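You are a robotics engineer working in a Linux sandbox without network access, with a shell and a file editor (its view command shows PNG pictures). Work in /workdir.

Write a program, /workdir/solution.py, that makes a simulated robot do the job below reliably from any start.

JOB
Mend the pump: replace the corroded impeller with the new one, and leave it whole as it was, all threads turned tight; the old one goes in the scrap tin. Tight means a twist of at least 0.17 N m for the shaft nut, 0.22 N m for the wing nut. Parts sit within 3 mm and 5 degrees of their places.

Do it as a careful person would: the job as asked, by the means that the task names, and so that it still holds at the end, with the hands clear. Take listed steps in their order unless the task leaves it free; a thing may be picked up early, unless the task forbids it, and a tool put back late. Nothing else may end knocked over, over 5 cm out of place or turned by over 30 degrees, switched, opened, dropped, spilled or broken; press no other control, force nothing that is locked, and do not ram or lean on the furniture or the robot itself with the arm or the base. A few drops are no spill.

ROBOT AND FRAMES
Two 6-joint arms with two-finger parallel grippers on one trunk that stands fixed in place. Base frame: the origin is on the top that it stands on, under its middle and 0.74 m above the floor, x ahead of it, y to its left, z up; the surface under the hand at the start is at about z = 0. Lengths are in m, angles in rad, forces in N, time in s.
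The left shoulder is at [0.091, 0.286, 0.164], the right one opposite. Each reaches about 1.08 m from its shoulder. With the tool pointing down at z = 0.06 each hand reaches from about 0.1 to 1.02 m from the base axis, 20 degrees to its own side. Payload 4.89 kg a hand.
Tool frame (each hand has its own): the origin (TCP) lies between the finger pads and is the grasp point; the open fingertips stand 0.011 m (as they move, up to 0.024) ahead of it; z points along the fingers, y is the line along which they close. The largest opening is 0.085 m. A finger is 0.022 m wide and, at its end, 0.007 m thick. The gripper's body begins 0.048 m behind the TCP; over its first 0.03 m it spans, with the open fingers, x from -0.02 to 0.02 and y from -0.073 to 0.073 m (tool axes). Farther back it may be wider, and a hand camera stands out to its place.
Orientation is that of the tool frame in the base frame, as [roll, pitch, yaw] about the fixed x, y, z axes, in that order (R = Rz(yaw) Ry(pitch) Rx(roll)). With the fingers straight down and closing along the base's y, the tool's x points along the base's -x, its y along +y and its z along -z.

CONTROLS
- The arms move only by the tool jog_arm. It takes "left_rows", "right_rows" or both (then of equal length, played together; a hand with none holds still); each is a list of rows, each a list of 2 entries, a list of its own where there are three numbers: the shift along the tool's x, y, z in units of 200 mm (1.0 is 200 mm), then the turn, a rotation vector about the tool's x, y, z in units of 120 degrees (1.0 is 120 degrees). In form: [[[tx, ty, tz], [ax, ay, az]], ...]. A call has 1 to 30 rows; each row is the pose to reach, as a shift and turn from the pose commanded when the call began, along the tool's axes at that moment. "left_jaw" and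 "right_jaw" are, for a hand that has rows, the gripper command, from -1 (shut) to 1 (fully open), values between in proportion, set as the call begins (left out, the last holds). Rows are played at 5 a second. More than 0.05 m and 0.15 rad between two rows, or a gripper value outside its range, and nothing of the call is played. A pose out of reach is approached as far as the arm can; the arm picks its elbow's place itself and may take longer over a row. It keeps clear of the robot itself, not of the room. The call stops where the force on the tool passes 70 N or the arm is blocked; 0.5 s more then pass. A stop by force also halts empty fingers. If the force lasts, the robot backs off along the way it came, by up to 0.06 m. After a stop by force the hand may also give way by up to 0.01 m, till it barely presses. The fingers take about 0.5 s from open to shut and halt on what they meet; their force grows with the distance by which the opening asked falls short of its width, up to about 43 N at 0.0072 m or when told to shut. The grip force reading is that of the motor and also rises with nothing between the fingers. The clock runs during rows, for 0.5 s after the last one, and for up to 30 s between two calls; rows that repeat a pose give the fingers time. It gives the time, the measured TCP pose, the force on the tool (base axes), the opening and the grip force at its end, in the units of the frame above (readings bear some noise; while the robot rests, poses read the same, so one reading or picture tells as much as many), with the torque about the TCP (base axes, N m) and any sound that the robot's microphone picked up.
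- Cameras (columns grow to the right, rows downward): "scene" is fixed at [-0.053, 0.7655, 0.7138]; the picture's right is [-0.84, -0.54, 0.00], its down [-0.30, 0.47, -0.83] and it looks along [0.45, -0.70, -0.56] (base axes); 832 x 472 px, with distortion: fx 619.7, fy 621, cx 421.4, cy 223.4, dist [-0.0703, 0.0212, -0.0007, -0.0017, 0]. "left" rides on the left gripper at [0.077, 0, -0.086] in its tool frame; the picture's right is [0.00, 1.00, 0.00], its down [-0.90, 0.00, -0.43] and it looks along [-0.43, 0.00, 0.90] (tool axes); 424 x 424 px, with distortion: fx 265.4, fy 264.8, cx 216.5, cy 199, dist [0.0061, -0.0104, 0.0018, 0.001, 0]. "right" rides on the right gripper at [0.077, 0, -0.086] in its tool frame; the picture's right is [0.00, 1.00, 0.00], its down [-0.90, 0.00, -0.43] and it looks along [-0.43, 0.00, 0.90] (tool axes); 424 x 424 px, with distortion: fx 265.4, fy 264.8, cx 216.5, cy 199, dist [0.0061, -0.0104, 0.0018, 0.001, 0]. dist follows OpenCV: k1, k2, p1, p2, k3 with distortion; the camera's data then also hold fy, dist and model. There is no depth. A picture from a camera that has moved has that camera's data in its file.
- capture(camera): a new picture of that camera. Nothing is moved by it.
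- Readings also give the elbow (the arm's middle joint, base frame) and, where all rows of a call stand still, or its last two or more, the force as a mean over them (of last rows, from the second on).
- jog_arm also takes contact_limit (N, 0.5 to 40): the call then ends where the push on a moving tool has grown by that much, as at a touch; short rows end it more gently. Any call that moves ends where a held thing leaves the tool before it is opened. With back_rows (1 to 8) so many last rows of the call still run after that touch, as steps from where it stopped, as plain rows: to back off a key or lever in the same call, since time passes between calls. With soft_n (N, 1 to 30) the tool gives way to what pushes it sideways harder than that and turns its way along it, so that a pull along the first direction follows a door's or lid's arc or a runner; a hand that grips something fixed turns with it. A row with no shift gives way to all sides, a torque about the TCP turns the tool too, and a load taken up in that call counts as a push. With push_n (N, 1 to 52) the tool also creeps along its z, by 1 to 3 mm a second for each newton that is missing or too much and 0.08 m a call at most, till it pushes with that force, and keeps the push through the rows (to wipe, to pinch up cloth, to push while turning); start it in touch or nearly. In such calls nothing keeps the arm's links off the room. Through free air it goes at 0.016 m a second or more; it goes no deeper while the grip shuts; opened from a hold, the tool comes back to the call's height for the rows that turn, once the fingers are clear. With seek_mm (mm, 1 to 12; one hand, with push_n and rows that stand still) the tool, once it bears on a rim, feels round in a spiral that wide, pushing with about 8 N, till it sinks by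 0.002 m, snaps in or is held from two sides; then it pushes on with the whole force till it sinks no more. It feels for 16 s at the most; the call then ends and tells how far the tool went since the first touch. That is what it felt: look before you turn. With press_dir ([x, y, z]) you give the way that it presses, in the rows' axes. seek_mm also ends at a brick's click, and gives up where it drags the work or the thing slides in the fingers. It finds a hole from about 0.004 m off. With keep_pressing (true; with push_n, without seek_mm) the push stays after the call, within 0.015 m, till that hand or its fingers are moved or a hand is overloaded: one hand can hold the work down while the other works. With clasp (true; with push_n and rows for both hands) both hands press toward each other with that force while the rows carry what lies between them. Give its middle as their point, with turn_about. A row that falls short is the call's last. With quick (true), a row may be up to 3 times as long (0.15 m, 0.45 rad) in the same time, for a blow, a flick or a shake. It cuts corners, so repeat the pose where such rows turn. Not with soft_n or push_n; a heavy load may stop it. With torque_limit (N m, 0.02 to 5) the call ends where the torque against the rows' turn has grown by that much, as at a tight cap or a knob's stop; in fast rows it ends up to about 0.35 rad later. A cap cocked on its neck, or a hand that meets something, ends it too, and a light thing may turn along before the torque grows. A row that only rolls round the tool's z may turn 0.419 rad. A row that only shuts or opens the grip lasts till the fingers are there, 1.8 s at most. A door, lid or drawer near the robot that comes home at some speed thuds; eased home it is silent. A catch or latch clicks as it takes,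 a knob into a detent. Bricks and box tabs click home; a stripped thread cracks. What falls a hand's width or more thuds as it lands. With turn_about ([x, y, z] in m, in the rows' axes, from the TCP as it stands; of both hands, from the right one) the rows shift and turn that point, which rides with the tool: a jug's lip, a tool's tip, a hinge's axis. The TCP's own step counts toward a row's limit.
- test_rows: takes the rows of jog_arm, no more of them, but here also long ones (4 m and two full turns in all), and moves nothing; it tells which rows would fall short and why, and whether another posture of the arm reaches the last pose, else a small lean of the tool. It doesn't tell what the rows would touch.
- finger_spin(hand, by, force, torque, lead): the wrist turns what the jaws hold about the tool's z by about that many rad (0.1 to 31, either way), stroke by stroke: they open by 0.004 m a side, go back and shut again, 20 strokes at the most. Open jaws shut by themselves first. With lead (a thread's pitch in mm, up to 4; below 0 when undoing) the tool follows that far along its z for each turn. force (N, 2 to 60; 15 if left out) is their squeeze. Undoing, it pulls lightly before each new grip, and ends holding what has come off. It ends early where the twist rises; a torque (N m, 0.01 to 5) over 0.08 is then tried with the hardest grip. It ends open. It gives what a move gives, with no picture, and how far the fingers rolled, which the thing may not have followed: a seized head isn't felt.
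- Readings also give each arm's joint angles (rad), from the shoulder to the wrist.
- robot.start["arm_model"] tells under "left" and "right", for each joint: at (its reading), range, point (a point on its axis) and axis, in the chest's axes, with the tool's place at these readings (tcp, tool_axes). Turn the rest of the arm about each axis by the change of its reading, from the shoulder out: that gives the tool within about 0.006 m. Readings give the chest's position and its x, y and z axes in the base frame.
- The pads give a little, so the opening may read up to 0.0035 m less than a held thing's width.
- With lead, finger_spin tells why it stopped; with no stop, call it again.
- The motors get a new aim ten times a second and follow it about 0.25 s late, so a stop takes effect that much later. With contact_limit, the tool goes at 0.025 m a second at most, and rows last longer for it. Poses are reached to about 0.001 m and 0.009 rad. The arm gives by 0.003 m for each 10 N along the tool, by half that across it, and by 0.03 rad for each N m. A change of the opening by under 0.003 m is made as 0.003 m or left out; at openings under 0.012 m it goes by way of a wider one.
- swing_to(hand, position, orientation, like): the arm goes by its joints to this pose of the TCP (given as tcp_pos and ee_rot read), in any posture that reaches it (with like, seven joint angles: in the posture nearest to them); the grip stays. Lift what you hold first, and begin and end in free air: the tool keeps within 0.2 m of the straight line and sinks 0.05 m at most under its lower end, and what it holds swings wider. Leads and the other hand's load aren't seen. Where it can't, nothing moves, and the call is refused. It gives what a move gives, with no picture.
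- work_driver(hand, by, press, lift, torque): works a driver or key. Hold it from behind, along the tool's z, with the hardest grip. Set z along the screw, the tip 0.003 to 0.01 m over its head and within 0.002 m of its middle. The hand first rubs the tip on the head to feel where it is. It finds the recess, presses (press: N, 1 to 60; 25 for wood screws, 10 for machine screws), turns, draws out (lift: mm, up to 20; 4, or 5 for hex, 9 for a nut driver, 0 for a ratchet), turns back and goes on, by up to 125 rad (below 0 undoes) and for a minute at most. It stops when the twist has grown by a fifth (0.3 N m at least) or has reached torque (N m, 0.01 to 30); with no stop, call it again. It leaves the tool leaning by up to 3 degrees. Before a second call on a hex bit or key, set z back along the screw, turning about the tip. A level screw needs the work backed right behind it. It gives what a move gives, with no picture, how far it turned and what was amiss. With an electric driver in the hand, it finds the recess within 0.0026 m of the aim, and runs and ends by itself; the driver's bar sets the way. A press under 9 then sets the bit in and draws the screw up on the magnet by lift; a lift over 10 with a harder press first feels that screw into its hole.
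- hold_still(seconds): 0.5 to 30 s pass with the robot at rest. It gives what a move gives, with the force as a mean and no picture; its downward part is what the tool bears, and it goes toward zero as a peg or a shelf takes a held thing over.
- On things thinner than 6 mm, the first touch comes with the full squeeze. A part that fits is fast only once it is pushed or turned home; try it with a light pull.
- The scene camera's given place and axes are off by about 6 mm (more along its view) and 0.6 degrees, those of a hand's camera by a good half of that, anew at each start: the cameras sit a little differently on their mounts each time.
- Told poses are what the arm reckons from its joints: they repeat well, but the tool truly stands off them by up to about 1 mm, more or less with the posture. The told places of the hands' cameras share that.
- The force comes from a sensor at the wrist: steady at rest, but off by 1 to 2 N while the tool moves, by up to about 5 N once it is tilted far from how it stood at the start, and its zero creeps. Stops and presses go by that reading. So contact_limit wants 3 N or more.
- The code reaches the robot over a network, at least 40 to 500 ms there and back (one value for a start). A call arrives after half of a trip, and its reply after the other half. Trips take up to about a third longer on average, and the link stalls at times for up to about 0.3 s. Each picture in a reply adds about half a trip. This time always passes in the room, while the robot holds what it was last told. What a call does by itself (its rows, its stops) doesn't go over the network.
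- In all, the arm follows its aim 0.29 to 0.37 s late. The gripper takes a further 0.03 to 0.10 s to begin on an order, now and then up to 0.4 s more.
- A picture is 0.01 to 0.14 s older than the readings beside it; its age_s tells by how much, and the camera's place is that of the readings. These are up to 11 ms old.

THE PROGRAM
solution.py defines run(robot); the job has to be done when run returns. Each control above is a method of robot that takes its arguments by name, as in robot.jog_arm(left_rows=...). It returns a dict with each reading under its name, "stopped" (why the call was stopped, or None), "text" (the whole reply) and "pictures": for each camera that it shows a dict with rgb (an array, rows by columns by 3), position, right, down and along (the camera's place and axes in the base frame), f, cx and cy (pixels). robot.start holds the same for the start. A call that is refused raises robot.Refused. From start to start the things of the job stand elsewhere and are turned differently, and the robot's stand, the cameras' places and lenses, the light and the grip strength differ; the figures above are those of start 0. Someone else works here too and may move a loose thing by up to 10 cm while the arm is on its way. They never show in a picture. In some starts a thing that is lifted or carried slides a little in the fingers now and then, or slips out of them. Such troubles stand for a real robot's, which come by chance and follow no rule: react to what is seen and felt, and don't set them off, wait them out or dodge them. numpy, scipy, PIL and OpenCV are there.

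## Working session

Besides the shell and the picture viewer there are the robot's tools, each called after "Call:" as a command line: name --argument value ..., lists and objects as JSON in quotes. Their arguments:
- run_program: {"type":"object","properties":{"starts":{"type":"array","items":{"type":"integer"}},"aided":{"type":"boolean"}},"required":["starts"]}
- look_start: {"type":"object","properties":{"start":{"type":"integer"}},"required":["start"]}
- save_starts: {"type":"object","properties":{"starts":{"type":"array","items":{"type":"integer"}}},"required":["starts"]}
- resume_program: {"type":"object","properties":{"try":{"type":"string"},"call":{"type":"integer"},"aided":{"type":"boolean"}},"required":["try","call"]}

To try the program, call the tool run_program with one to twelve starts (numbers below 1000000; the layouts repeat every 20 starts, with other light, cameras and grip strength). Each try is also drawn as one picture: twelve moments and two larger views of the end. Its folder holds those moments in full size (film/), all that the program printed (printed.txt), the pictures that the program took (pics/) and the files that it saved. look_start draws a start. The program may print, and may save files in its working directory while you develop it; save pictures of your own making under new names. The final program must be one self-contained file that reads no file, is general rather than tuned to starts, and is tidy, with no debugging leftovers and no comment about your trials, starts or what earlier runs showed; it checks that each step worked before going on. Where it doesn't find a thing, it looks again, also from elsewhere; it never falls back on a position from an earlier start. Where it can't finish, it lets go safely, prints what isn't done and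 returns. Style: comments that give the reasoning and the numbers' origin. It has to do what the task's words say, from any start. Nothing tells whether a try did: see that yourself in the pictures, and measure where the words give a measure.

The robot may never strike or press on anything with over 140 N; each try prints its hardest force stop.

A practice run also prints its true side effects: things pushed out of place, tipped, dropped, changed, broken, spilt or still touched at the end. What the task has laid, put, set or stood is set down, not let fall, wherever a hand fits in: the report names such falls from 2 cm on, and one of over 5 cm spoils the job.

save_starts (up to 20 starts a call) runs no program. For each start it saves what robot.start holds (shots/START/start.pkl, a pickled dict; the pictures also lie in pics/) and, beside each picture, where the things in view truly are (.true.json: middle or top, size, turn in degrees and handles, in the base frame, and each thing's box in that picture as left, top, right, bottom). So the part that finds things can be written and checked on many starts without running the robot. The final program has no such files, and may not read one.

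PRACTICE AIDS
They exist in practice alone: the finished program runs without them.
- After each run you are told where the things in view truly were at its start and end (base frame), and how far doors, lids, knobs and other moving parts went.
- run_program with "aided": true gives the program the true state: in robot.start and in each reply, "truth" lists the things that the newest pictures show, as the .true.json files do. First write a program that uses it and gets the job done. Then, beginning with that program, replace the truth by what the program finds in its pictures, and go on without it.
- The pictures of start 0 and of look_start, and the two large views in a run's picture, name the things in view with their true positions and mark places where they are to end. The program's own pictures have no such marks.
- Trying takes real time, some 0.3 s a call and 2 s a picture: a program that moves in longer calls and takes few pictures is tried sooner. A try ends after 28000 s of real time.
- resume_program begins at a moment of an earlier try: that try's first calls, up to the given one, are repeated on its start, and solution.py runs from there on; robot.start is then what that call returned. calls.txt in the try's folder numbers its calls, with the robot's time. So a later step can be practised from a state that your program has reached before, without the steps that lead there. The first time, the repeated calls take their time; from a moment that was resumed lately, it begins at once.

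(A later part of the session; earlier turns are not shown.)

Call:
run_program --starts '[100,101,102,103,104,105,106,107,108,109,110,111]'

```text
start 100: the program ran to its end; ended at 1126 s after 513 calls; force stops 0; side effects: none; picture: runs/020_start100/film.png
truly, at the start (base frame, m): new impeller middle [0.264, -0.03, 0.013], turned 110.0 degrees; diffuser plate middle [0.29, 0.15, 0.162], turned -90.0 degrees; pump cover middle [0.304, 0.15, 0.181], turned -90.0 degrees; shaft nut middle [0.29, 0.15, 0.165], turned -90.0 degrees; wing nut middle [0.364, 0.15, 0.174], turned -90.0 degrees; wing nut middle [0.253, 0.214, 0.174], turned -90.0 degrees; wing nut middle [0.253, 0.086, 0.174], turned -90.0 degrees; scrap tin top [0.28, -0.195, 0.004], turned -90.0 degrees; leaflet middle [0.531, -0.176, 0.133], turned -106.0 degrees; scrap tin middle [0.28, -0.195, 0.015], turned -90.0 degrees
truly, at the end (base frame, m): diffuser plate middle [0.291, 0.15, 0.162], turned -90.0 degrees; pump cover middle [0.636, 0.355, 0.025], turned -129.0 degrees; shaft nut middle [0.29, 0.15, 0.165], turned -148.0 degrees; wing nut middle [0.479, 0.41, 0.011], turned 67.0 degrees; wing nut middle [0.592, 0.387, 0.011], turned -175.0 degrees; corroded impeller middle [0.279, -0.195, 0.017], turned -90.0 degrees; scrap tin top [0.28, -0.195, 0.004], turned -90.0 degrees; leaflet middle [0.531, -0.176, 0.133], turned -106.0 degrees
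Stopped: the cover found no level place to rest. Not done: put on the cover; put on the wing nut 1; put on the wing nut 2; put on the wing nut 3; tighten the wing nut 1; tighten the wing nut 2; tighten the wing nut 3.
While standing back: the cover found no level place to rest
While standing back: the cover found no level place to rest
While standing back: stopped in row 23 (left hand): the held thing left the tool; the commanded pose is now the measured one
While standing back: the cover is nowhere to be seen standing
t 1126.1 calls 513

start 101: the program ran to its end; ended at 1246 s after 585 calls; force stops 0; side effects: none; picture: runs/020_start101/film.png
truly, at the start (base frame, m): new impeller middle [0.191, -0.122, 0.013], turned 19.0 degrees; pump cover middle [0.254, 0.05, 0.181], turned -90.0 degrees; wing nut middle [0.314, 0.05, 0.174], turned -90.0 degrees; wing nut middle [0.203, 0.114, 0.174], turned -90.0 degrees; wing nut middle [0.203, -0.014, 0.174], turned -90.0 degrees; scrap tin top [0.23, -0.295, 0.004], turned -90.0 degrees; leaflet middle [0.452, -0.285, 0.133], turned -79.0 degrees
truly, at the end (base frame, m): diffuser plate middle [0.24, 0.05, 0.162], turned -90.0 degrees; pump cover middle [0.255, 0.05, 0.181], turned -90.0 degrees; wing nut middle [0.314, 0.05, 0.174], turned -171.0 degrees; wing nut middle [0.203, 0.114, 0.174], turned 11.0 degrees; wing nut middle [0.203, -0.014, 0.174], turned -5.0 degrees; corroded impeller middle [0.234, -0.294, 0.017], turned 150.0 degrees; scrap tin top [0.23, -0.295, 0.004], turned -90.0 degrees
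The pump is mended.
t 1246.0 calls 585

start 102: the program ran to its end; ended at 1404 s after 590 calls; force stops 0; side effects: none; picture: runs/020_start102/film.png
truly, at the start (base frame, m): new impeller middle [0.203, 0.095, 0.013], turned 154.0 degrees; diffuser plate middle [0.34, 0.1, 0.162], turned -90.0 degrees; pump cover middle [0.354, 0.1, 0.181], turned -90.0 degrees; shaft nut middle [0.34, 0.1, 0.165], turned -90.0 degrees; wing nut middle [0.414, 0.1, 0.174], turned -90.0 degrees; wing nut middle [0.303, 0.164, 0.174], turned -90.0 degrees; wing nut middle [0.303, 0.036, 0.174], turned -90.0 degrees; scrap tin top [0.227, -0.069, 0.004], turned -75.0 degrees; leaflet middle [0.59, -0.11, 0.133], turned -89.0 degrees
truly, at the end (base frame, m): pump cover middle [0.355, 0.1, 0.181], turned -90.0 degrees; wing nut middle [0.414, 0.1, 0.174], turned -153.0 degrees; wing nut middle [0.303, 0.164, 0.174], turned 24.0 degrees; wing nut middle [0.303, 0.036, 0.174], turned -168.0 degrees; corroded impeller middle [0.23, -0.069, 0.017], turned -44.0 degrees; scrap tin top [0.227, -0.069, 0.004], turned -75.0 degrees; scrap tin middle [0.227, -0.069, 0.015], turned -75.0 degrees; leaflet middle [0.59, -0.11, 0.133], turned -89.0 degrees
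The pump is mended.
t 1404.2 calls 590

start 103: the program ran to its end; ended at 1278 s after 576 calls; force stops 0; side effects: none; picture: runs/020_start103/film.png
truly, at the start (base frame, m): new impeller middle [0.137, -0.023, 0.013], turned 155.0 degrees; pump cover middle [0.304, 0.15, 0.181], turned -90.0 degrees; wing nut middle [0.364, 0.15, 0.174], turned -90.0 degrees; wing nut middle [0.253, 0.214, 0.174], turned -90.0 degrees; wing nut middle [0.253, 0.086, 0.174], turned -90.0 degrees; scrap tin top [0.28, -0.195, 0.004], turned -90.0 degrees; leaflet middle [0.586, -0.143, 0.133], turned -95.0 degrees
truly, at the end (base frame, m): pump cover middle [0.305, 0.15, 0.181], turned -91.0 degrees; wing nut middle [0.364, 0.15, 0.174], turned -161.0 degrees; wing nut middle [0.253, 0.214, 0.174], turned 36.0 degrees; wing nut middle [0.253, 0.086, 0.174], turned -171.0 degrees; corroded impeller middle [0.281, -0.195, 0.017], turned -90.0 degrees; scrap tin top [0.28, -0.195, 0.004], turned -90.0 degrees
The pump is mended.
t 1278.3 calls 576

start 104: the program ran to its end; ended at 1253 s after 579 calls; force stops 0; side effects: none; picture: runs/020_start104/film.png
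truly, at the start (base frame, m): new impeller middle [0.392, 0.001, 0.013], turned -99.0 degrees; diffuser plate middle [0.34, 0.15, 0.162], turned -90.0 degrees; pump cover middle [0.354, 0.15, 0.181], turned -90.0 degrees; shaft nut middle [0.34, 0.15, 0.165], turned -90.0 degrees; wing nut middle [0.414, 0.15, 0.174], turned -90.0 degrees; wing nut middle [0.303, 0.214, 0.174], turned -90.0 degrees; wing nut middle [0.303, 0.086, 0.174], turned -90.0 degrees; scrap tin top [0.33, -0.195, 0.004], turned -90.0 degrees; leaflet middle [0.592, -0.18, 0.133], turned -97.0 degrees; scrap tin middle [0.33, -0.195, 0.015], turned -90.0 degrees
truly, at the end (base frame, m): pump cover middle [0.354, 0.15, 0.181], turned -90.0 degrees; wing nut middle [0.414, 0.15, 0.174], turned -155.0 degrees; wing nut middle [0.303, 0.214, 0.174], turned 37.0 degrees; wing nut middle [0.303, 0.086, 0.174], turned -165.0 degrees; corroded impeller middle [0.329, -0.196, 0.017], turned -90.0 degrees; scrap tin top [0.33, -0.195, 0.004], turned -90.0 degrees
The pump is mended.
t 1253.3 calls 579

start 105: the program ran to its end; ended at 1265 s after 594 calls; force stops 0; side effects: none; picture: runs/020_start105/film.png
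truly, at the start (base frame, m): new impeller middle [0.203, 0.252, 0.013], turned -41.0 degrees; diffuser plate middle [0.24, 0.1, 0.162], turned -90.0 degrees; pump cover middle [0.254, 0.1, 0.181], turned -90.0 degrees; shaft nut middle [0.24, 0.1, 0.165], turned -90.0 degrees; wing nut middle [0.314, 0.1, 0.174], turned -90.0 degrees; wing nut middle [0.203, 0.164, 0.174], turned -90.0 degrees; wing nut middle [0.203, 0.036, 0.174], turned -90.0 degrees; scrap tin top [0.289, -0.088, 0.004], turned -35.0 degrees; leaflet middle [0.504, -0.194, 0.133], turned -87.0 degrees
truly, at the end (base frame, m): pump cover middle [0.255, 0.1, 0.181], turned -90.0 degrees; wing nut middle [0.314, 0.1, 0.174], turned -176.0 degrees; wing nut middle [0.203, 0.164, 0.174], turned 14.0 degrees; wing nut middle [0.203, 0.036, 0.174], turned 4.0 degrees; corroded impeller middle [0.289, -0.089, 0.017], turned 15.0 degrees; scrap tin top [0.289, -0.088, 0.004], turned -35.0 degrees; scrap tin middle [0.289, -0.088, 0.015], turned -35.0 degrees
The pump is mended.
t 1264.6 calls 594

start 106: the program ran to its end; ended at 1228 s after 665 calls; force stops 0; side effects: none; picture: runs/020_start106/film.png
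truly, at the start (base frame, m): new impeller middle [0.316, -0.064, 0.013], turned 142.0 degrees; diffuser plate middle [0.29, 0.1, 0.162], turned -90.0 degrees; pump cover middle [0.304, 0.1, 0.181], turned -90.0 degrees; shaft nut middle [0.29, 0.1, 0.165], turned -90.0 degrees; wing nut middle [0.364, 0.1, 0.174], turned -90.0 degrees; wing nut middle [0.253, 0.164, 0.174], turned -90.0 degrees; wing nut middle [0.253, 0.036, 0.174], turned -90.0 degrees; scrap tin top [0.28, -0.245, 0.004], turned -90.0 degrees
truly, at the end (base frame, m): new impeller middle [0.29, 0.1, 0.144], turned -1.0 degrees; diffuser plate middle [0.491, 0.26, 0.014], turned -90.0 degrees; pump cover middle [0.345, 0.3, 0.026], turned -90.0 degrees; shaft nut middle [0.18, -0.083, 0.008], turned 140.0 degrees; wing nut middle [0.49, 0.429, 0.011], turned 58.0 degrees; wing nut middle [0.61, 0.37, 0.011], turned 65.0 degrees; scrap tin middle [0.28, -0.245, 0.015], turned -90.0 degrees
Stopped: the shaft nut does not go in. Not done: put on the shaft nut; tighten the shaft nut; put on the diffuser plate; put on the cover; put on the wing nut 1; put on the wing nut 2; put on the wing nut 3; tighten the wing nut 1; tighten the wing nut 2; tighten the wing nut 3.
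t 1228.1 calls 665

start 107: the program ran to its end; ended at 1318 s after 568 calls; force stops 0; side effects: none; picture: runs/020_start107/film.png
truly, at the start (base frame, m): new impeller middle [0.34, 0.016, 0.013], turned 142.0 degrees; diffuser plate middle [0.29, 0.15, 0.162], turned -90.0 degrees; pump cover middle [0.304, 0.15, 0.181], turned -90.0 degrees; wing nut middle [0.364, 0.15, 0.174], turned -90.0 degrees; wing nut middle [0.253, 0.214, 0.174], turned -90.0 degrees; wing nut middle [0.253, 0.086, 0.174], turned -90.0 degrees; scrap tin top [0.225, -0.144, 0.004], turned -83.0 degrees; leaflet middle [0.545, -0.054, 0.133], turned -79.0 degrees
truly, at the end (base frame, m): pump cover middle [0.304, 0.15, 0.181], turned -90.0 degrees; wing nut middle [0.364, 0.15, 0.174], turned -154.0 degrees; wing nut middle [0.253, 0.214, 0.174], turned 28.0 degrees; wing nut middle [0.253, 0.086, 0.174], turned 10.0 degrees; corroded impeller middle [0.225, -0.144, 0.017], turned -89.0 degrees; scrap tin top [0.225, -0.144, 0.004], turned -83.0 degrees; scrap tin middle [0.225, -0.144, 0.015], turned -83.0 degrees; leaflet middle [0.545, -0.054, 0.133], turned -79.0 degrees
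The pump is mended.
t 1318.2 calls 568

start 108: the program ran to its end; ended at 1226 s after 585 calls; force stops 0; side effects: none; picture: runs/020_start108/film.png
truly, at the start (base frame, m): new impeller middle [0.301, -0.103, 0.013], turned -66.0 degrees; diffuser plate middle [0.29, 0.1, 0.162], turned -90.0 degrees; pump cover middle [0.304, 0.1, 0.181], turned -90.0 degrees; wing nut middle [0.364, 0.1, 0.174], turned -90.0 degrees; wing nut middle [0.253, 0.164, 0.174], turned -90.0 degrees; wing nut middle [0.253, 0.036, 0.174], turned -90.0 degrees; scrap tin top [0.151, -0.061, 0.004], turned 97.0 degrees; leaflet middle [0.565, -0.03, 0.133], turned -74.0 degrees
truly, at the end (base frame, m): diffuser plate middle [0.29, 0.1, 0.162], turned -90.0 degrees; pump cover middle [0.305, 0.1, 0.181], turned -90.0 degrees; wing nut middle [0.364, 0.1, 0.174], turned -166.0 degrees; wing nut middle [0.253, 0.164, 0.174], turned 18.0 degrees; wing nut middle [0.253, 0.036, 0.174], turned 8.0 degrees; corroded impeller middle [0.155, -0.06, 0.017], turned -135.0 degrees; scrap tin top [0.151, -0.061, 0.004], turned 97.0 degrees; scrap tin middle [0.151, -0.061, 0.015], turned 97.0 degrees; leaflet middle [0.565, -0.03, 0.133], turned -74.0 degrees
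The pump is mended.
t 1226.1 calls 585

start 109: the program ran to its end; ended at 1274 s after 569 calls; force stops 0; side effects: none; picture: runs/020_start109/film.png
truly, at the start (base frame, m): new impeller middle [0.498, 0.146, 0.013], turned -88.0 degrees; diffuser plate middle [0.34, 0.15, 0.162], turned -90.0 degrees; pump cover middle [0.354, 0.15, 0.181], turned -90.0 degrees; shaft nut middle [0.34, 0.15, 0.165], turned -90.0 degrees; wing nut middle [0.414, 0.15, 0.174], turned -90.0 degrees; wing nut middle [0.303, 0.214, 0.174], turned -90.0 degrees; wing nut middle [0.303, 0.086, 0.174], turned -90.0 degrees; scrap tin top [0.33, -0.195, 0.004], turned -90.0 degrees; leaflet middle [0.573, -0.195, 0.133], turned -101.0 degrees
truly, at the end (base frame, m): pump cover middle [0.354, 0.15, 0.181], turned -90.0 degrees; wing nut middle [0.414, 0.15, 0.174], turned -155.0 degrees; wing nut middle [0.303, 0.214, 0.174], turned 38.0 degrees; wing nut middle [0.303, 0.086, 0.174], turned -164.0 degrees; corroded impeller middle [0.33, -0.195, 0.017], turned -90.0 degrees; scrap tin top [0.33, -0.195, 0.004], turned -90.0 degrees
The pump is mended.
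t 1274.2 calls 569

start 110: the program ran to its end; ended at 1242 s after 566 calls; force stops 0; side effects: none; picture: runs/020_start110/film.png
truly, at the start (base frame, m): new impeller middle [0.358, 0.048, 0.013], turned 129.0 degrees; diffuser plate middle [0.24, 0.15, 0.162], turned -90.0 degrees; pump cover middle [0.254, 0.15, 0.181], turned -90.0 degrees; shaft nut middle [0.24, 0.15, 0.165], turned -90.0 degrees; wing nut middle [0.314, 0.15, 0.174], turned -90.0 degrees; wing nut middle [0.203, 0.214, 0.174], turned -90.0 degrees; wing nut middle [0.203, 0.086, 0.174], turned -90.0 degrees; scrap tin top [0.212, -0.011, 0.004], turned -14.0 degrees; leaflet middle [0.542, -0.071, 0.133], turned -85.0 degrees
truly, at the end (base frame, m): diffuser plate middle [0.24, 0.15, 0.162], turned -90.0 degrees; pump cover middle [0.255, 0.15, 0.181], turned -90.0 degrees; wing nut middle [0.314, 0.15, 0.174], turned -165.0 degrees; wing nut middle [0.203, 0.214, 0.174], turned 30.0 degrees; wing nut middle [0.203, 0.086, 0.174], turned 180.0 degrees; corroded impeller middle [0.213, -0.012, 0.017], turned 0.0 degrees; scrap tin top [0.212, -0.011, 0.004], turned -14.0 degrees; scrap tin middle [0.212, -0.011, 0.015], turned -14.0 degrees
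The pump is mended.
t 1242.4 calls 566

start 111: the program ran to its end; ended at 1365 s after 583 calls; force stops 0; side effects: none; picture: runs/020_start111/film.png
truly, at the start (base frame, m): new impeller middle [0.019, 0.112, 0.013], turned -23.0 degrees; diffuser plate middle [0.24, 0.2, 0.162], turned -90.0 degrees; pump cover middle [0.254, 0.2, 0.181], turned -90.0 degrees; shaft nut middle [0.24, 0.2, 0.165], turned -90.0 degrees; wing nut middle [0.314, 0.2, 0.174], turned -90.0 degrees; wing nut middle [0.203, 0.264, 0.174], turned -90.0 degrees; wing nut middle [0.203, 0.136, 0.174], turned -90.0 degrees; scrap tin top [0.226, -0.023, 0.004], turned 179.0 degrees; leaflet middle [0.474, 0.076, 0.133], turned -93.0 degrees
truly, at the end (base frame, m): pump cover middle [0.255, 0.2, 0.181], turned -90.0 degrees; wing nut middle [0.203, 0.264, 0.174], turned 40.0 degrees; wing nut middle [0.203, 0.136, 0.174], turned -154.0 degrees; corroded impeller middle [0.226, -0.023, 0.017], turned -90.0 degrees; scrap tin top [0.226, -0.023, 0.004], turned 179.0 degrees; scrap tin middle [0.226, -0.023, 0.015], turned 179.0 degrees; leaflet middle [0.474, 0.076, 0.133], turned -93.0 degrees
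The pump is mended.
t 1365.3 calls 583
```

```bash
cd /workdir; cat dev/show.py | head -20; grep -n '^!!\|^FOUND\|^> persist' runs/020_start100/log.txt | cut -c1-200 | tail -50
```

```text
import sys, re
# show.py RUN_DIR PATTERN before after [nth]
L = open('/workdir/runs/%s/log.txt' % sys.argv[1]).read().split('\n')
idx = [i for i, l in enumerate(L) if re.search(sys.argv[2], l)]
i = idx[int(sys.argv[5]) if len(sys.argv) > 5 else 0]
for l in L[max(i - int(sys.argv[3]), 0):i + int(sys.argv[4])]:
    if l.startswith('> persist'): continue
    l = re.sub(r'\s+', ' ', l).replace("'", '').replace('contact_limit', 'cl').replace('quick: True', 'q').replace('TRUE-', '')
    l = re.sub(r'STOP [^:]*: ', 'STOP ', l)
    print(l[:200])
45:> persist <bound method _wrap.<locals>.g of <<run_path>.Job object at  <wing nut 1 [0.3646 0.1499 0.163 ] 0.000>
104:> persist <bound method _wrap.<locals>.g of <<run_path>.Job object at  <wing nut 2 [0.2536 0.2139 0.163 ] 0.000>
155:!! Setback: stopped in row 4 (left hand): the held thing left the tool; the commanded pose is now the measured one
170:FOUND <wing nut 2 [0.6094 0.3716 0.    ] 1.924> [-0.  0.] fitted False 
194:> persist <bound method _wrap.<locals>.g of <<run_path>.Job object at  <wing nut 3 [0.2536 0.0858 0.163 ] 0.000>
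255:> persist <bound method _wrap.<locals>.g of <<run_path>.Job object at  <cover [0.2906 0.1498 0.155 ] 0.000>
282:> persist <bound method _wrap.<locals>.g of <<run_path>.Job object at  <diffuser plate [0.2906 0.1498 0.1485] 0.000>
309:> persist <bound method _wrap.<locals>.g of <<run_path>.Job object at  <shaft nut [0.2906 0.1498 0.157 ] 0.000>
358:> persist <bound method _wrap.<locals>.g of <<run_path>.Job object at  <corroded impeller [0.2906 0.1498 0.131 ] 0.000>
393:> persist <bound method _wrap.<locals>.g of <<run_path>.Job object at  <new impeller [ 0.2644 -0.0299  0.    ] 0.339>
422:> persist <bound method _wrap.<locals>.g of <<run_path>.Job object at  <shaft nut [0.5496 0.5208 0.    ] 1.769>
472:> persist <bound method _wrap.<locals>.g of <<run_path>.Job object at  <shaft nut [0.291  0.1499 0.157 ] -0.130>
504:> persist <bound method _wrap.<locals>.g of <<run_path>.Job object at  <diffuser plate [0.3401 0.3196 0.    ] -0.523>
532:> persist <bound method _wrap.<locals>.g of <<run_path>.Job object at  <cover [0.4902 0.1996 0.    ] -0.001>
603:!! Setback: the cover does not go in
613:!! Setback: the cover found no level place to rest
624:!! Setback: the cover found no level place to rest
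635:!! Setback: the cover found no level place to rest
646:!! Setback: the cover found no level place to rest
656:!! Setback: the cover found no level place to rest
666:!! Setback: the cover found no level place to rest
677:!! Setback: the cover found no level place to rest
678:!! GiveUp: the cover found no level place to rest
689:!! Setback: the cover found no level place to rest
700:!! Setback: the cover found no level place to rest
707:!! Setback: stopped in row 23 (left hand): the held thing left the tool; the commanded pose is now the measured one
761:!! GiveUp: the cover is nowhere to be seen standing
```

```bash
cd /workdir; grep -n '^!!\|^FOUND\|^> persist' runs/020_start106/log.txt | cut -c1-200 | tail -40
```

```text
45:> persist <bound method _wrap.<locals>.g of <<run_path>.Job object at  <wing nut 1 [0.3641 0.1002 0.163 ] 0.003>
104:> persist <bound method _wrap.<locals>.g of <<run_path>.Job object at  <wing nut 2 [0.253 0.164 0.163] 0.003>
163:> persist <bound method _wrap.<locals>.g of <<run_path>.Job object at  <wing nut 3 [0.2533 0.0359 0.163 ] 0.003>
224:> persist <bound method _wrap.<locals>.g of <<run_path>.Job object at  <cover [0.2901 0.1    0.155 ] 0.003>
251:> persist <bound method _wrap.<locals>.g of <<run_path>.Job object at  <diffuser plate [0.2901 0.1    0.1485] 0.003>
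278:> persist <bound method _wrap.<locals>.g of <<run_path>.Job object at  <shaft nut [0.2901 0.1    0.157 ] 0.003>
327:> persist <bound method _wrap.<locals>.g of <<run_path>.Job object at  <corroded impeller [0.2901 0.1    0.131 ] 0.003>
362:> persist <bound method _wrap.<locals>.g of <<run_path>.Job object at  <new impeller [ 0.317  -0.0638  0.    ] -0.664>
383:!! Setback: the new impeller has slid in the fingers
426:> persist <bound method _wrap.<locals>.g of <<run_path>.Job object at  <shaft nut [0.6    0.5007 0.    ] 1.645>
442:!! Setback: stopped in row 6 (left hand): the held thing left the tool; the commanded pose is now the measured one
457:FOUND <shaft nut [0.6233 0.4712 0.003 ] 1.645> [-0.  0.] fitted False 
511:!! Setback: the shaft nut does not go in
579:!! Setback: the shaft nut does not go in
646:!! Setback: the shaft nut does not go in
713:!! Setback: the shaft nut does not go in
780:!! Setback: the shaft nut does not go in
847:!! Setback: the shaft nut does not go in
914:!! Setback: the shaft nut does not go in
915:!! GiveUp: the shaft nut does not go in
```

View /workdir/runs/020_start100/film.png

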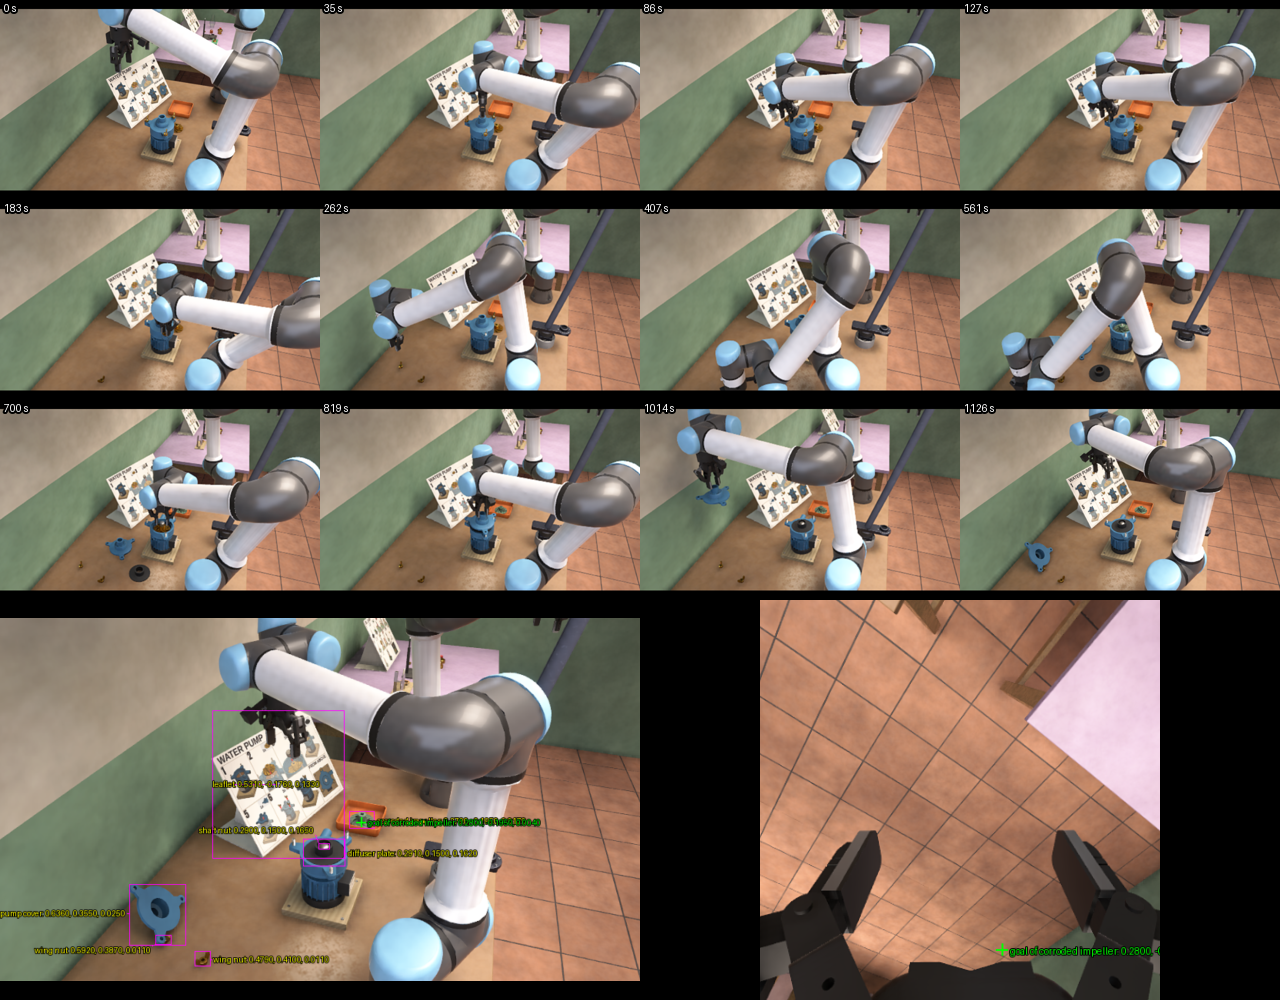

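```bash
cd /workdir; sed -n 532,570p runs/020_start100/log.txt | sed 's/  */ /g' | cut -c1-210; echo ...; sed -n 596,626p runs/020_start100/log.txt | sed 's/  */ /g' | cut -c1-210; echo ...; sed -n 700,765p runs/020_start100/log.txt | sed 's/  */ /g' | cut -c1-160
```

```text
> persist <bound method _wrap.<locals>.g of <<run_path>.Job object at <cover [0.4902 0.1996 0. ] -0.001>
> put_on <cover [0.4902 0.1996 0. ] -0.001>
> pick_up <cover [0.4902 0.1996 0. ] -0.001>
#354 t=790.1 l r7 {'quick': True, 'jaw': 0.13} [0.4905 0.1994 0.2309] y-0.791 F [-0.1 -0.6 -0.2] Tz 0.01 w 0.0479 g 0.0 
#355 t=791.9 l r5 {} [0.49 0.199 0.1081] y-0.791 F [ 0. 0. -0.1] Tz 0.02 w 0.0479 g 0.0 
#356 t=791.9 capture m-c [-0.2 -0.6 0.1]
SEE cover True pic 356 agree 0.89 [0.4904 0.1998 0. ] -0.001 moved [0.3 0.1] 
> grasp <cover [0.4904 0.1998 0. ] -0.001> -0.7861 0.0000
#357 t=793.4 l r2 {} [0.49 0.199 0.1081] y-0.791 F [-0.1 -0.1 -0.1] Tz 0.04 w 0.0479 g 0.1 
#358 t=796.6 l r12 {'contact_limit': 6} [0.4906 0.1997 0.0578] y-0.784 F [-0.3 -0.4 -0.1] Tz 0.04 w 0.0479 g 0.0 
#359 t=798.2 l r3 {'jaw': -1.0} [0.4907 0.1998 0.0578] y-0.784 F [-0.6 -0.8 -0.3] Tz 0.04 w 0.0327 g 32.3 
#360 t=798.2 capture m-c [ 0.3 0. -0.2]
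SEE cover True pic 360 agree 0.86 [0.4904 0.2002 0. ] -0.001 moved [-0. 0.5] 
#361 t=800.3 l r5 {} [0.49 0.1999 0.108 ] y-0.784 F [ 0. -0.4 -3.3] Tz 0.02 w 0.0327 g 32.1 
> insert <cover [0.4904 0.2002 0. ] -0.001>
#362 t=802.1 l r5 {} [0.4899 0.1993 0.2578] y-0.784 F [-0.3 -0.3 -3.4] Tz 0.0 w 0.0327 g 32.6 
#363 t=804.3 l r7 {} [0.2906 0.1497 0.2581] y-0.784 F [-0.1 -0.4 -2.7] Tz 0.02 w 0.0327 g 32.9 
> check_hold
#364 t=804.3 capture m-c [-0.3 0.1 0.3]
SEE cover True pic 364 agree 0.39 [0.2905 0.1502 0.2003] 0.010 moved [0.1 0. ] 
#365 t=806.2 l r4 {} [0.291 0.1492 0.2372] y-0.793 F [-0.3 -0.2 -2.8] Tz 0.03 w 0.0327 g 32.9 
#366 t=810.1 l r21 {'contact_limit': 4} [0.2906 0.1493 0.2183] y-0.793 F [ 0.1 -0.5 -2.4] Tz 0.05 w 0.0327 g 32.1 STOP row 16 (left hand): the force on the tool changed by as muc 
#367 t=811.9 l r5 {} [0.2914 0.1496 0.2368] y-0.791 F [-0.5 -0.9 -3.4] Tz 0.05 w 0.0327 g 32.8 
#368 t=813.1 l r2 {} [0.2902 0.15 0.2366] y-0.794 F [ 1.3 -1.5 -3.1] Tz 0.13 w 0.0327 g 32.6 
#369 t=816.9 l r21 {'contact_limit': 4} [0.2907 0.1499 0.2184] y-0.798 F [ 0.8 -0.7 -2.6] Tz 0.1 w 0.0327 g 33.2 STOP row 16 (left hand): the force on the tool changed by as muc 
#370 t=818.7 l r5 {} [0.2902 0.1503 0.2366] y-0.796 F [ 1.2 -0.2 -2.6] Tz 0.09 w 0.0327 g 33.2 
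#371 t=819.9 l r2 {} [0.2904 0.1493 0.2368] y-0.796 F [-0.2 0.1 -2.8] Tz 0.02 w 0.0327 g 33.1 
#372 t=823.8 l r21 {'contact_limit': 4} [0.2915 0.1491 0.2185] y-0.793 F [ 0.2 -0.4 -2.3] Tz 0.04 w 0.0327 g 32.5 STOP row 16 (left hand): the force on the tool changed by as muc 
#373 t=825.6 l r5 {} [0.2911 0.1492 0.2367] y-0.793 F [-0.3 -0.6 -3.1] Tz 0.01 w 0.0327 g 32.8 
#374 t=826.8 l r2 {} [0.291 0.1494 0.2368] y-0.784 F [ 0. -0.1 -3.1] Tz 0.01 w 0.0327 g 32.8 
#375 t=830.6 l r21 {'contact_limit': 4} [0.2908 0.149 0.2183] y-0.784 F [-0.2 -0.3 -2.7] Tz 0.04 w 0.0327 g 33.2 STOP row 16 (left hand): the force on the tool changed by as muc 
#376 t=832.4 l r5 {} [0.2908 0.1499 0.2369] y-0.784 F [-0.3 -0.6 -3.3] Tz 0.01 w 0.0327 g 32.7 
#377 t=833.6 l r2 {} [0.2907 0.15 0.237 ] y-0.802 F [-0.2 -0.5 -3.1] Tz 0.02 w 0.0327 g 32.6 
#378 t=837.4 l r21 {'contact_limit': 4} [0.2909 0.1498 0.2184] y-0.803 F [ 0.3 -0.6 -2.7] Tz 0.05 w 0.0327 g 32.7 STOP row 16 (left hand): the force on the tool changed by as muc 
#379 t=839.2 l r5 {} [0.2911 0.1495 0.2368] y-0.802 F [-0.7 0.5 -2.8] Tz 0.09 w 0.0327 g 33.0 
#380 t=840.4 l r2 {} [0.2909 0.1495 0.2369] y-0.800 F [-0.2 -0.6 -3.1] Tz 0.05 w 0.0327 g 33.0 
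#381 t=844.2 l r21 {'contact_limit': 4} [0.2913 0.1503 0.2184] y-0.791 F [-0.1 -0.3 -2.5] Tz 0.03 w 0.0327 g 32.9 STOP row 16 (left hand): the force on the tool changed by as muc 
#382 t=846.0 l r5 {} [0.2913 0.1502 0.2365] y-0.791 F [ 0.1 -1.2 -3.3] Tz 0.02 w 0.0327 g 32.9 
#383 t=847.2 l r2 {} [0.2911 0.1491 0.2369] y-0.798 F [ 0.2 -0.2 -3.3] Tz 0.04 w 0.0327 g 33.0 
...
#409 t=897.0 l r2 {} [0.2926 0.1483 0.2369] y-0.793 F [-0.2 -0.3 -2.9] Tz 0.02 w 0.0327 g 33.1 
#410 t=898.3 l r2 {} [0.2907 0.1489 0.2368] y-0.774 F [ 2.7 -2.8 -4.1] Tz -0.13 w 0.0327 g 32.5 
#411 t=902.0 l r21 {'contact_limit': 4} [0.2909 0.1497 0.2185] y-0.767 F [ 0.3 -0.4 -2.7] Tz 0.01 w 0.0327 g 32.9 STOP row 15 (left hand): the force on the tool changed by as muc 
#412 t=903.8 l r5 {} [0.2907 0.1498 0.237 ] y-0.767 F [-0.3 -0.2 -3.5] Tz -0.02 w 0.0327 g 32.3 
#413 t=905.1 l r2 {} [0.2908 0.1497 0.2372] y-0.814 F [-0.3 -1.2 -1. ] Tz 0.57 w 0.0327 g 32.8 
#414 t=908.9 l r21 {'contact_limit': 4} [0.2909 0.1496 0.2185] y-0.826 F [-0.1 -1.2 -2.8] Tz 0.28 w 0.0327 g 32.3 STOP row 16 (left hand): the force on the tool changed by as muc 
#415 t=910.7 l r5 {} [0.2909 0.1497 0.2366] y-0.828 F [-0.2 -0.3 -3.1] Tz 0.02 w 0.0327 g 33.2 
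!! Setback: the cover does not go in
> recover <cover [0.2903 0.15 0.1792] 0.027>
#416 t=913.9 l r12 {'contact_limit': 15} [0.2905 0.1493 0.2872] y-0.819 F [-0.4 -1. -3.2] Tz 0.0 w 0.0327 g 33.0 
> lay_down
= free_spot [0.49 0.17 0. ]
#417 t=916.1 l r7 {} [0.4902 0.1712 0.2872] y-0.819 F [-0.3 -0.8 -3.3] Tz 0.02 w 0.0327 g 32.7 
#418 t=918.3 l r6 {} [0.4904 0.1698 0.1086] y-0.819 F [ 0. -0.3 -3.2] Tz 0.02 w 0.0327 g 32.2 
> set_down [0.4903 0.1697 0.0578] 0.0000
#419 t=920.9 l r9 {'contact_limit': 4} [0.4908 0.1696 0.0703] y-0.826 F [ 0.4 -1.1 -0.9] Tz 0.05 w 0.0327 g 33.3 
#420 t=922.1 l r15 {'contact_limit': 3} [0.4907 0.1697 0.0702] y-0.828 F [ 0.1 -0.6 -2.5] Tz 0.03 w 0.0327 g 32.6 STOP row 3 (left hand): the force on the tool changed by as much 
!! Setback: the cover found no level place to rest
> recover <cover [0.2903 0.15 0.1792] 0.027>
#421 t=925.4 l r12 {'contact_limit': 15} [0.4909 0.1699 0.1197] y-0.828 F [-0.1 -0.8 -3.6] Tz 0.01 w 0.0327 g 32.6 
> lay_down
= free_spot [0.35 0.35 0. ]
#422 t=926.6 l r2 {} [0.4908 0.1698 0.1402] y-0.828 F [-0.7 -0.6 -3.2] Tz 0.01 w 0.0327 g 32.4 
#423 t=929.0 l r8 {} [0.3496 0.3498 0.1395] y-0.826 F [-0.2 -0.7 -3.4] Tz 0.03 w 0.0327 g 32.9 
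#424 t=930.2 l r2 {} [0.3498 0.3496 0.1075] y-0.828 F [-0.5 -0.4 -3.2] Tz 0.02 w 0.0327 g 32.8 
> set_down [0.3503 0.3497 0.0578] 0.0000
#425 t=932.8 l r9 {'contact_limit': 4} [0.3499 0.3497 0.0701] y-0.828 F [-0.1 -0.5 -2.9] Tz 0.04 w 0.0327 g 32.6 
#426 t=933.8 l r15 {'contact_limit': 3} [0.3498 0.3497 0.0701] y-0.828 F [-0.3 -0.5 -2.8] Tz 0.03 w 0.0327 g 32.6 STOP row 2 (left hand): the force on the tool changed by as much 
!! Setback: the cover found no level place to rest
> recover <cover [0.2903 0.15 0.1792] 0.027>
#427 t=937.0 l r12 {'contact_limit': 15} [0.3497 0.3498 0.1196] y-0.828 F [ 0. -0.5 -3.3] Tz 0.02 w 0.0327 g 32.8 
...
!! Setback: the cover found no level place to rest
> recover <cover [0.2903 0.15 0.1792] 0.027>
#466 t=1039.5 l r12 {'contact_limit': 15} [0.1 0.1298 0.1227] y-0.299 F [-0.4 -0.2 -3.4] Tz 0.01 w 0.0327 g 32.8 
> lay_down
= free_spot [0.59 0.74 0. ]
#467 t=1042.0 l r8 {} [0.0994 0.1302 0.383 ] y-0.299 F [ 0. -0.2 -3.5] Tz 0.01 w 0.0327 g 32.9 
#468 t=1047.5 l r30 {} [0.5848 0.4046 0.3842] y-0.299 F [-0.4 -0.3 -0.3] Tz 0.0 w 0.0 g 23.6 STOP row 23 (left hand): the held thing left the tool; the comma TE
!! Setback: stopped in row 23 (left hand): the held thing left the tool; the commanded pose is now the measured one
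> recover <cover [0.2903 0.15 0.1792] 0.027>
#469 t=1048.9 l r3 {'jaw': 0.13} [0.5847 0.4046 0.3841] y-0.299 F [-0.1 -0.2 -0.2] Tz 0.01 w 0.0475 g 0.1 
> find <cover [0.5846 0.4046 0.3264] 0.495>
> look_round [0.5846 0.4046 0. ]
#470 t=1051.6 l r9 {'quick': True} [0.5798 0.4004 0.3838] y1.819 F [ 0.1 0. -0.7] Tz 0.01 w 0.0475 g 0.1 
#471 t=1053.6 l r6 {} [0.5798 0.3998 0.2009] y1.817 F [ 0.2 -0.4 -0.4] Tz 0.02 w 0.0475 g 0.0 
#472 t=1054.8 l r2 {'quick': True, 'jaw': 1.0} [0.5799 0.4 0.1998] y1.826 F [ 0. -0.1 -0.3] Tz 0.03 w 0.0851 g 0.0 
#473 t=1054.8 capture m-c [-0.1 0. -0.2]
#474 t=1057.2 l r7 {'quick': True, 'jaw': 1.0} [0.5799 0.3999 0.1998] y0.219 F [-0.2 0. -0.2] Tz 0.03 w 0.0851 g 0.0 
#475 t=1057.2 capture m-c [-0.1 -0.1 -0.2]
#476 t=1059.7 l r7 {'quick': True, 'jaw': 1.0} [0.58 0.3999 0.2002] y-1.381 F [-0.4 -0.1 -0.2] Tz 0.02 w 0.0851 g 0.1 
#477 t=1059.7 capture m-c [-0. -0.1 0.2]
LOCATE 0.19 [0.6274 0.3473 0.0098] 0.36 [ 0. -0.]
> look_round [0.6274 0.3473 0.0098]
#478 t=1065.4 l r12 {'quick': True} [0.6203 0.3503 0.2001] y1.716 F [ 0. -0.3 -0.7] Tz 0.03 w 0.0851 g 0.1 
#479 t=1066.6 l r2 {'quick': True, 'jaw': 1.0} [0.6202 0.3503 0.2001] y1.714 F [-0.2 -0.2 -0.3] Tz 0.03 w 0.0851 g 0.1 
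#480 t=1066.6 capture m-c [0.2 0.3 0.1]
#481 t=1069.0 l r7 {'quick': True, 'jaw': 1.0} [0.6203 0.3501 0.2 ] y0.112 F [-0.5 0.2 -0.6] Tz 0.01 w 0.0851 g 0.0 
#482 t=1069.0 capture m-c [0.3 0.1 0. ]
#483 t=1071.5 l r7 {'quick': True, 'jaw': 1.0} [0.6204 0.3501 0.1999] y-1.486 F [-0.3 -0.6 -0.3] Tz 0.02 w 0.0851 g 0.1 
#484 t=1071.5 capture m-c [ 0.4 0.1 -0.1]
LOCATE 0.16 [ 0.6262 0.3473 -0.0004] 0.40 [-0. -0.]
> survey
#485 t=1075.1 l r8 {} [0.6197 0.3496 0.4602] y-1.484 F [ 0. -0.2 -0.6] Tz 0.0 w 0.0851 g 0.1 
#486 t=1077.3 l r7 {'quick': True, 'jaw': 1.0} [0.38 0.1196 0.4597] y0.001 F [ 0. -0.2 -0.5] Tz 0.02 w 0.0851 g 0.1 
#487 t=1077.3 capture m-c [ 0. -0.4 -0.3]
#488 t=1079.7 l r7 {'quick': True, 'jaw': 1.0} [0.3804 0.1196 0.4595] y1.570 F [ 0. -0.6 -0.4] Tz 0.02 w 0.0851 g 0.0 
#489 t=1079.7 capture m-c [ 0.4 -0.4 -0.5]
#490 t=1082.2 l r7 {'quick': True, 'jaw': 1.0} [ 0.3606 -0.2004 0.4596] y1.568 F [ 0.3 0.1 -0.4] Tz 0.02 w 0.0851 g 0.0 
#491 t=1082.2 capture m-c [ 0.6 -0.4 -0.4]
#492 t=1084.7 l r7 {'quick': True, 'jaw': 1.0} [ 0.3604 -0.1999 0.4596] y-0.002 F [ 0.3 -0.2 -0.6] Tz 0.02 w 0.0851 g 0.0 
#493 t=1084.7 capture m-c [ 0.4 0.1 -0.4]
#494 t=1087.1 l r7 {'quick': True, 'jaw': 1.0} [ 0.3802 -0.0001 0.4601] y-1.568 F [-0.2 -0.4 -0.1] Tz 0.01 w 0.0851 g 0.0 
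#495 t=1087.1 capture m-c [ 0.2 -0.1 0.1]
#496 t=1089.6 l r7 {'quick': True, 'jaw': 1.0} [ 0.3602 -0.1501 0.4595] y-3.140 F [ 0. 0. -0.4] Tz 0.03 w 0.0851 g 0.1 
#497 t=1089.6 capture m-c [ 0.2 -0.1 -0.5]
#498 t=1091.7 l r5 {'quick': True, 'jaw': 1.0} [0.2198 0.0801 0.4595] y-3.137 F [-0.3 -0.3 -0.6] Tz 0.0 w 0.0851 g 0.2 
#499 t=1091.7 capture m-c [-0.2 0.1 -0.5]
#500 t=1094.1 l r7 {'quick': True, 'jaw': 1.0} [0.22 0.0799 0.46 ] y-1.570 F [ 0. -0.3 -0.2] Tz 0.0 w 0.0851 g 0.1 
#501 t=1094.1 capture m-c [-0. -0.1 0. ]
#502 t=1097.6 l r12 {'quick': True, 'jaw': 1.0} [0.2202 0.0798 0.4596] y1.573 F [-0.1 0. -0.5] Tz -0.01 w 0.0851 g 0.1 
#503 t=1097.6 capture m-c [ 0.2 -0.2 -0.4]
LOCATE 0.25 [ 0.5208 -0.0156 0.0347] 0.02 [-0. 0.]
> look_round [ 0.5208 -0.0156 0.0347]
#504 t=1113.2 l r7 {'quick': True} [0.4204 0.0599 0.4598] y1.081 F [-0.1 0. -0.9] Tz 0.03 w 0.0851 g 0.0 
#505 t=1115.6 l r8 {} [0.4198 0.06 0.1999] y1.081 F [ 0. -0.2 -0.4] Tz 0.03 w 0.0851 g 0.0 
#506 t=1116.8 l r2 {'quick': True, 'jaw': 1.0} [0.4197 0.06 0.2 ] y1.081 F [-0.2 0. -0.4] Tz 0.02 w 0.0851 g 0.0 
#507 t=1116.8 capture m-c [-0.3 0. 0. ]
#508 t=1119.2 l r7 {'quick': True, 'jaw': 1.0} [0.4197 0.0599 0.1999] y-0.522 F [ 0.2 0. -0.3] Tz 0.03 w 0.0851 g 0.2 
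#509 t=1119.2 capture m-c [-0.3 -0.1 -0.1]
#510 t=1121.7 l r7 {'quick': True, 'jaw': 1.0} [0.4197 0.0598 0.1996] y-2.121 F [ 0. -0.1 -0.7] Tz 0.03 w 0.0851 g 0.1 
#511 t=1121.7 capture m-c [-0.3 -0.2 -0.4]
LOCATE 0.20 [ 0.5212 -0.0142 0.0331] 0.08 [ 0. -0.]
!! GiveUp: the cover is nowhere to be seen standing
#512 t=1124.3 l r3 {'jaw': 1.0} [0.4197 0.0598 0.1996] y-2.120 F [ 0.1 0.1 -0.6] Tz 0.03 w 0.0851 g 0.1 
#513 t=1126.1 l r5 {} [0.4194 0.0601 0.36 ] y-2.120 F [ 0. -0.1 -0.4] Tz 0.02 w 0.0851 g 0.0 
```

```bash
cd /workdir; sed -n 426,490p runs/020_start106/log.txt | sed 's/  */ /g' | cut -c1-210
```

```text
> persist <bound method _wrap.<locals>.g of <<run_path>.Job object at <shaft nut [0.6 0.5007 0. ] 1.645>
> put_on <shaft nut [0.6 0.5007 0. ] 1.645>
> pick_up <shaft nut [0.6 0.5007 0. ] 1.645>
#279 t=650.3 l r17 {'quick': True, 'jaw': -0.09} [0.6013 0.4997 0.2222] y-1.238 F [0.2 0. 0.2] Tz -0.04 w 0.0401 g 0.0 
#280 t=652.1 l r5 {} [0.6006 0.5 0.0773] y-1.238 F [0.6 0.1 0.1] Tz 0.0 w 0.0401 g 0.2 
#281 t=652.1 capture m-c [ 0.6 -0.7 0.8]
SEE shaft nut True pic 281 agree 0.79 [0.6 0.5001 0. ] 1.645 moved [-0. -0.6] 
> grasp <shaft nut [0.6 0.5001 0. ] 1.645> -1.2349 0.0000
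#282 t=653.5 l r2 {} [0.6008 0.5 0.0763] y-1.238 F [0.5 0.2 0.3] Tz 0.01 w 0.0401 g 0.1 
#283 t=656.8 l r12 {'contact_limit': 6} [0.601 0.4999 0.0272] y-1.238 F [ 0.6 0.2 -0.2] Tz -0.01 w 0.0401 g 0.0 
#284 t=658.4 l r3 {'jaw': -1.0} [0.601 0.4999 0.0273] y-1.238 F [ 0.7 -0.1 0.4] Tz 0.0 w 0.0245 g 34.7 
#285 t=658.4 capture m-c [ 1. -0.2 0.8]
SEE shaft nut True pic 285 agree 0.59 [0.6011 0.4997 0. ] 1.645 moved [ 1.1 -0.4] 
#286 t=660.4 l r5 {} [0.601 0.4998 0.0764] y-1.238 F [-0.1 0.1 -0.8] Tz -0.01 w 0.0245 g 35.3 
> insert <shaft nut [0.6011 0.4997 0. ] 1.645>
#287 t=662.4 l r6 {} [0.6002 0.4995 0.24 ] y-1.238 F [-0.1 0. -0.4] Tz 0.0 w 0.0 g 27.4 STOP row 6 (left hand): the held thing left the tool; the comman TEXT ['heard: thud'] 
!! Setback: stopped in row 6 (left hand): the held thing left the tool; the commanded pose is now the measured one
> recover <shaft nut [0.6011 0.4996 0.0491] 1.645>
#288 t=663.8 l r3 {'jaw': -0.09} [0.6003 0.4994 0.24 ] y-1.238 F [0.3 0.1 0. ] Tz 0.0 w 0.0388 g 0.0 
#289 t=665.6 l r5 {} [0.6002 0.4994 0.29 ] y-1.238 F [ 0.2 0.1 -0.7] Tz 0.0 w 0.0388 g 0.0 
> find <shaft nut [0.6003 0.4993 0.2127] 1.645>
> look_round [0.6003 0.4993 0. ]
#290 t=668.8 l r12 {'quick': True} [0.5999 0.4999 0.2896] y1.995 F [ 0.7 -0.3 -0.1] Tz 0.0 w 0.0388 g 0.1 
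#291 t=670.4 l r4 {} [0.5998 0.4997 0.1998] y1.993 F [0.4 0.1 0.4] Tz 0.01 w 0.0388 g 0.0 
#292 t=672.0 l r2 {'quick': True, 'jaw': 1.0} [0.6001 0.5008 0.1999] y1.993 F [ 0.2 -0.1 0. ] Tz 0.01 w 0.0847 g 0.0 
#293 t=672.0 capture m-c [ 0.1 0.8 -0.1]
#294 t=674.4 l r7 {'quick': True, 'jaw': 1.0} [0.6001 0.5007 0.1997] y0.397 F [ 0.5 -0.1 0.2] Tz 0.02 w 0.0847 g 0.0 
#295 t=674.4 capture m-c [ 0.1 0.7 -0.3]
#296 t=677.0 l r7 {'quick': True, 'jaw': 1.0} [0.6002 0.5007 0.2001] y-1.208 F [0.6 0.2 0. ] Tz 0.0 w 0.0847 g 0.1 
#297 t=677.0 capture m-c [0.2 0.7 0.1]
LOCATE 0.95 [0.6233 0.4712 0.003 ] 1.64 [-0. 0.]
FOUND <shaft nut [0.6233 0.4712 0.003 ] 1.645> [-0. 0.] fitted False 
> put_on <shaft nut [0.6233 0.4712 0.003 ] 1.645>
> pick_up <shaft nut [0.6233 0.4712 0.003 ] 1.645>
#298 t=679.5 l r3 {'quick': True, 'jaw': -0.09} [0.6229 0.4713 0.2001] y-0.713 F [0.2 0.1 0.1] Tz 0.02 w 0.0388 g 0.1 
#299 t=681.3 l r5 {} [0.6233 0.4714 0.0796] y-0.713 F [0.1 0. 0. ] Tz 0.02 w 0.0388 g 0.0 
#300 t=681.3 capture m-c [-0. 0.2 0.1]
SEE shaft nut True pic 300 agree 0.87 [0.6233 0.4706 0.003 ] 1.645 moved [-0. -0.7] 
> grasp <shaft nut [0.6233 0.4706 0.003 ] 1.645> -0.7113 0.0000
#301 t=682.8 l r2 {} [0.6233 0.4714 0.0798] y-0.713 F [ 0. 0.3 -0.1] Tz 0.01 w 0.0388 g 0.0 
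#302 t=686.0 l r12 {'contact_limit': 6} [0.6236 0.4705 0.0297] y-0.713 F [0.1 0. 0.3] Tz 0.0 w 0.0388 g 0.0 
#303 t=687.6 l r3 {'jaw': -1.0} [0.6236 0.4705 0.0297] y-0.713 F [ 0.4 -0.1 0.4] Tz 0.0 w 0.0245 g 34.4 
#304 t=687.6 capture m-c [ 0.3 -0.1 0.2]
SEE shaft nut True pic 304 agree 0.71 [0.6238 0.4705 0.003 ] 1.645 moved [ 0.5 -0.1] 
#305 t=689.6 l r5 {} [0.6234 0.4702 0.0793] y-0.713 F [ 0.2 -0.1 -1.4] Tz -0.01 w 0.0245 g 34.6 
> insert <shaft nut [0.6238 0.4705 0.003 ] 1.645>
#306 t=691.4 l r5 {} [0.6232 0.4704 0.2386] y-0.713 F [ 0. -0.1 -1. ] Tz -0.01 w 0.0245 g 34.4 
#307 t=695.8 l r18 {} [0.2905 0.1001 0.2388] y1.650 F [ 0.4 -0.1 -0.3] Tz -0.01 w 0.0245 g 34.6 
#308 t=697.6 l r5 {'contact_limit': 8} [0.2902 0.0995 0.2192] y1.650 F [-0.5 -0.1 0.2] Tz 0.0 w 0.0245 g 35.0 
> check_hold
#309 t=697.6 capture m-c [ 0.1 -0.3 0.5]
SEE shaft nut True pic 309 agree 0.78 [0.29 0.0998 0.1925] -2.276 moved [-0.2 0. ] 
#310 t=699.4 l r4 {} [0.2902 0.0997 0.198 ] y1.650 F [ 0. 0.2 -0.3] Tz 0.0 w 0.0245 g 34.4 
#311 t=700.8 l r10 {'contact_limit': 4} [0.2903 0.0996 0.1966] y1.650 F [ 0.3 -0.1 0.5] Tz 0.0 w 0.0245 g 34.5 STOP row 3 (left hand): the force on the tool changed by as much 
#312 t=701.9 l r2 {} [0.2902 0.0999 0.1976] y1.650 F [ 0.3 -0.2 -0.7] Tz 0.01 w 0.0245 g 35.3 
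#313 t=703.1 l r2 {} [0.29 0.0992 0.1979] y1.650 F [ 0.8 0. -0.4] Tz 0.01 w 0.0245 g 34.4 
#314 t=704.5 l r10 {'contact_limit': 4} [0.2905 0.0987 0.1966] y1.643 F [ 0.5 -0.3 0.8] Tz 0.01 w 0.0245 g 35.4 STOP row 4 (left hand): the force on the tool changed by as much 
#315 t=705.7 l r2 {} [0.2908 0.0988 0.1975] y1.643 F [ 0.3 -0.4 -0.4] Tz 0.01 w 0.0245 g 34.7 
#316 t=706.9 l r2 {} [0.2891 0.1008 0.1978] y1.643 F [-0.2 0.1 -0.4] Tz -0.01 w 0.0245 g 35.3 
#317 t=708.4 l r10 {'contact_limit': 4} [0.2896 0.1001 0.1965] y1.651 F [0.2 0.4 0.1] Tz 0.02 w 0.0245 g 35.1 STOP row 4 (left hand): the force on the tool changed by as much 
#318 t=709.6 l r2 {} [0.2904 0.1009 0.1972] y1.651 F [ 0.1 -0.2 -0.6] Tz 0.02 w 0.0245 g 35.0 
#319 t=710.8 l r2 {} [0.2888 0.0996 0.198 ] y1.646 F [-0.1 0.2 -0.3] Tz -0.01 w 0.0245 g 34.8 
#320 t=712.1 l r10 {'contact_limit': 4} [0.2899 0.1002 0.1968] y1.646 F [0.2 0. 0.7] Tz 0.01 w 0.0245 g 34.4 STOP row 4 (left hand): the force on the tool changed by as much 
#321 t=713.4 l r2 {} [0.2889 0.0995 0.1972] y1.646 F [ 0. 0.2 -0.5] Tz 0.0 w 0.0245 g 34.6 
#322 t=714.6 l r2 {} [0.2911 0.0996 0.1979] y1.646 F [-0.5 -0.4 -0.4] Tz 0.0 w 0.0245 g 34.7 
```

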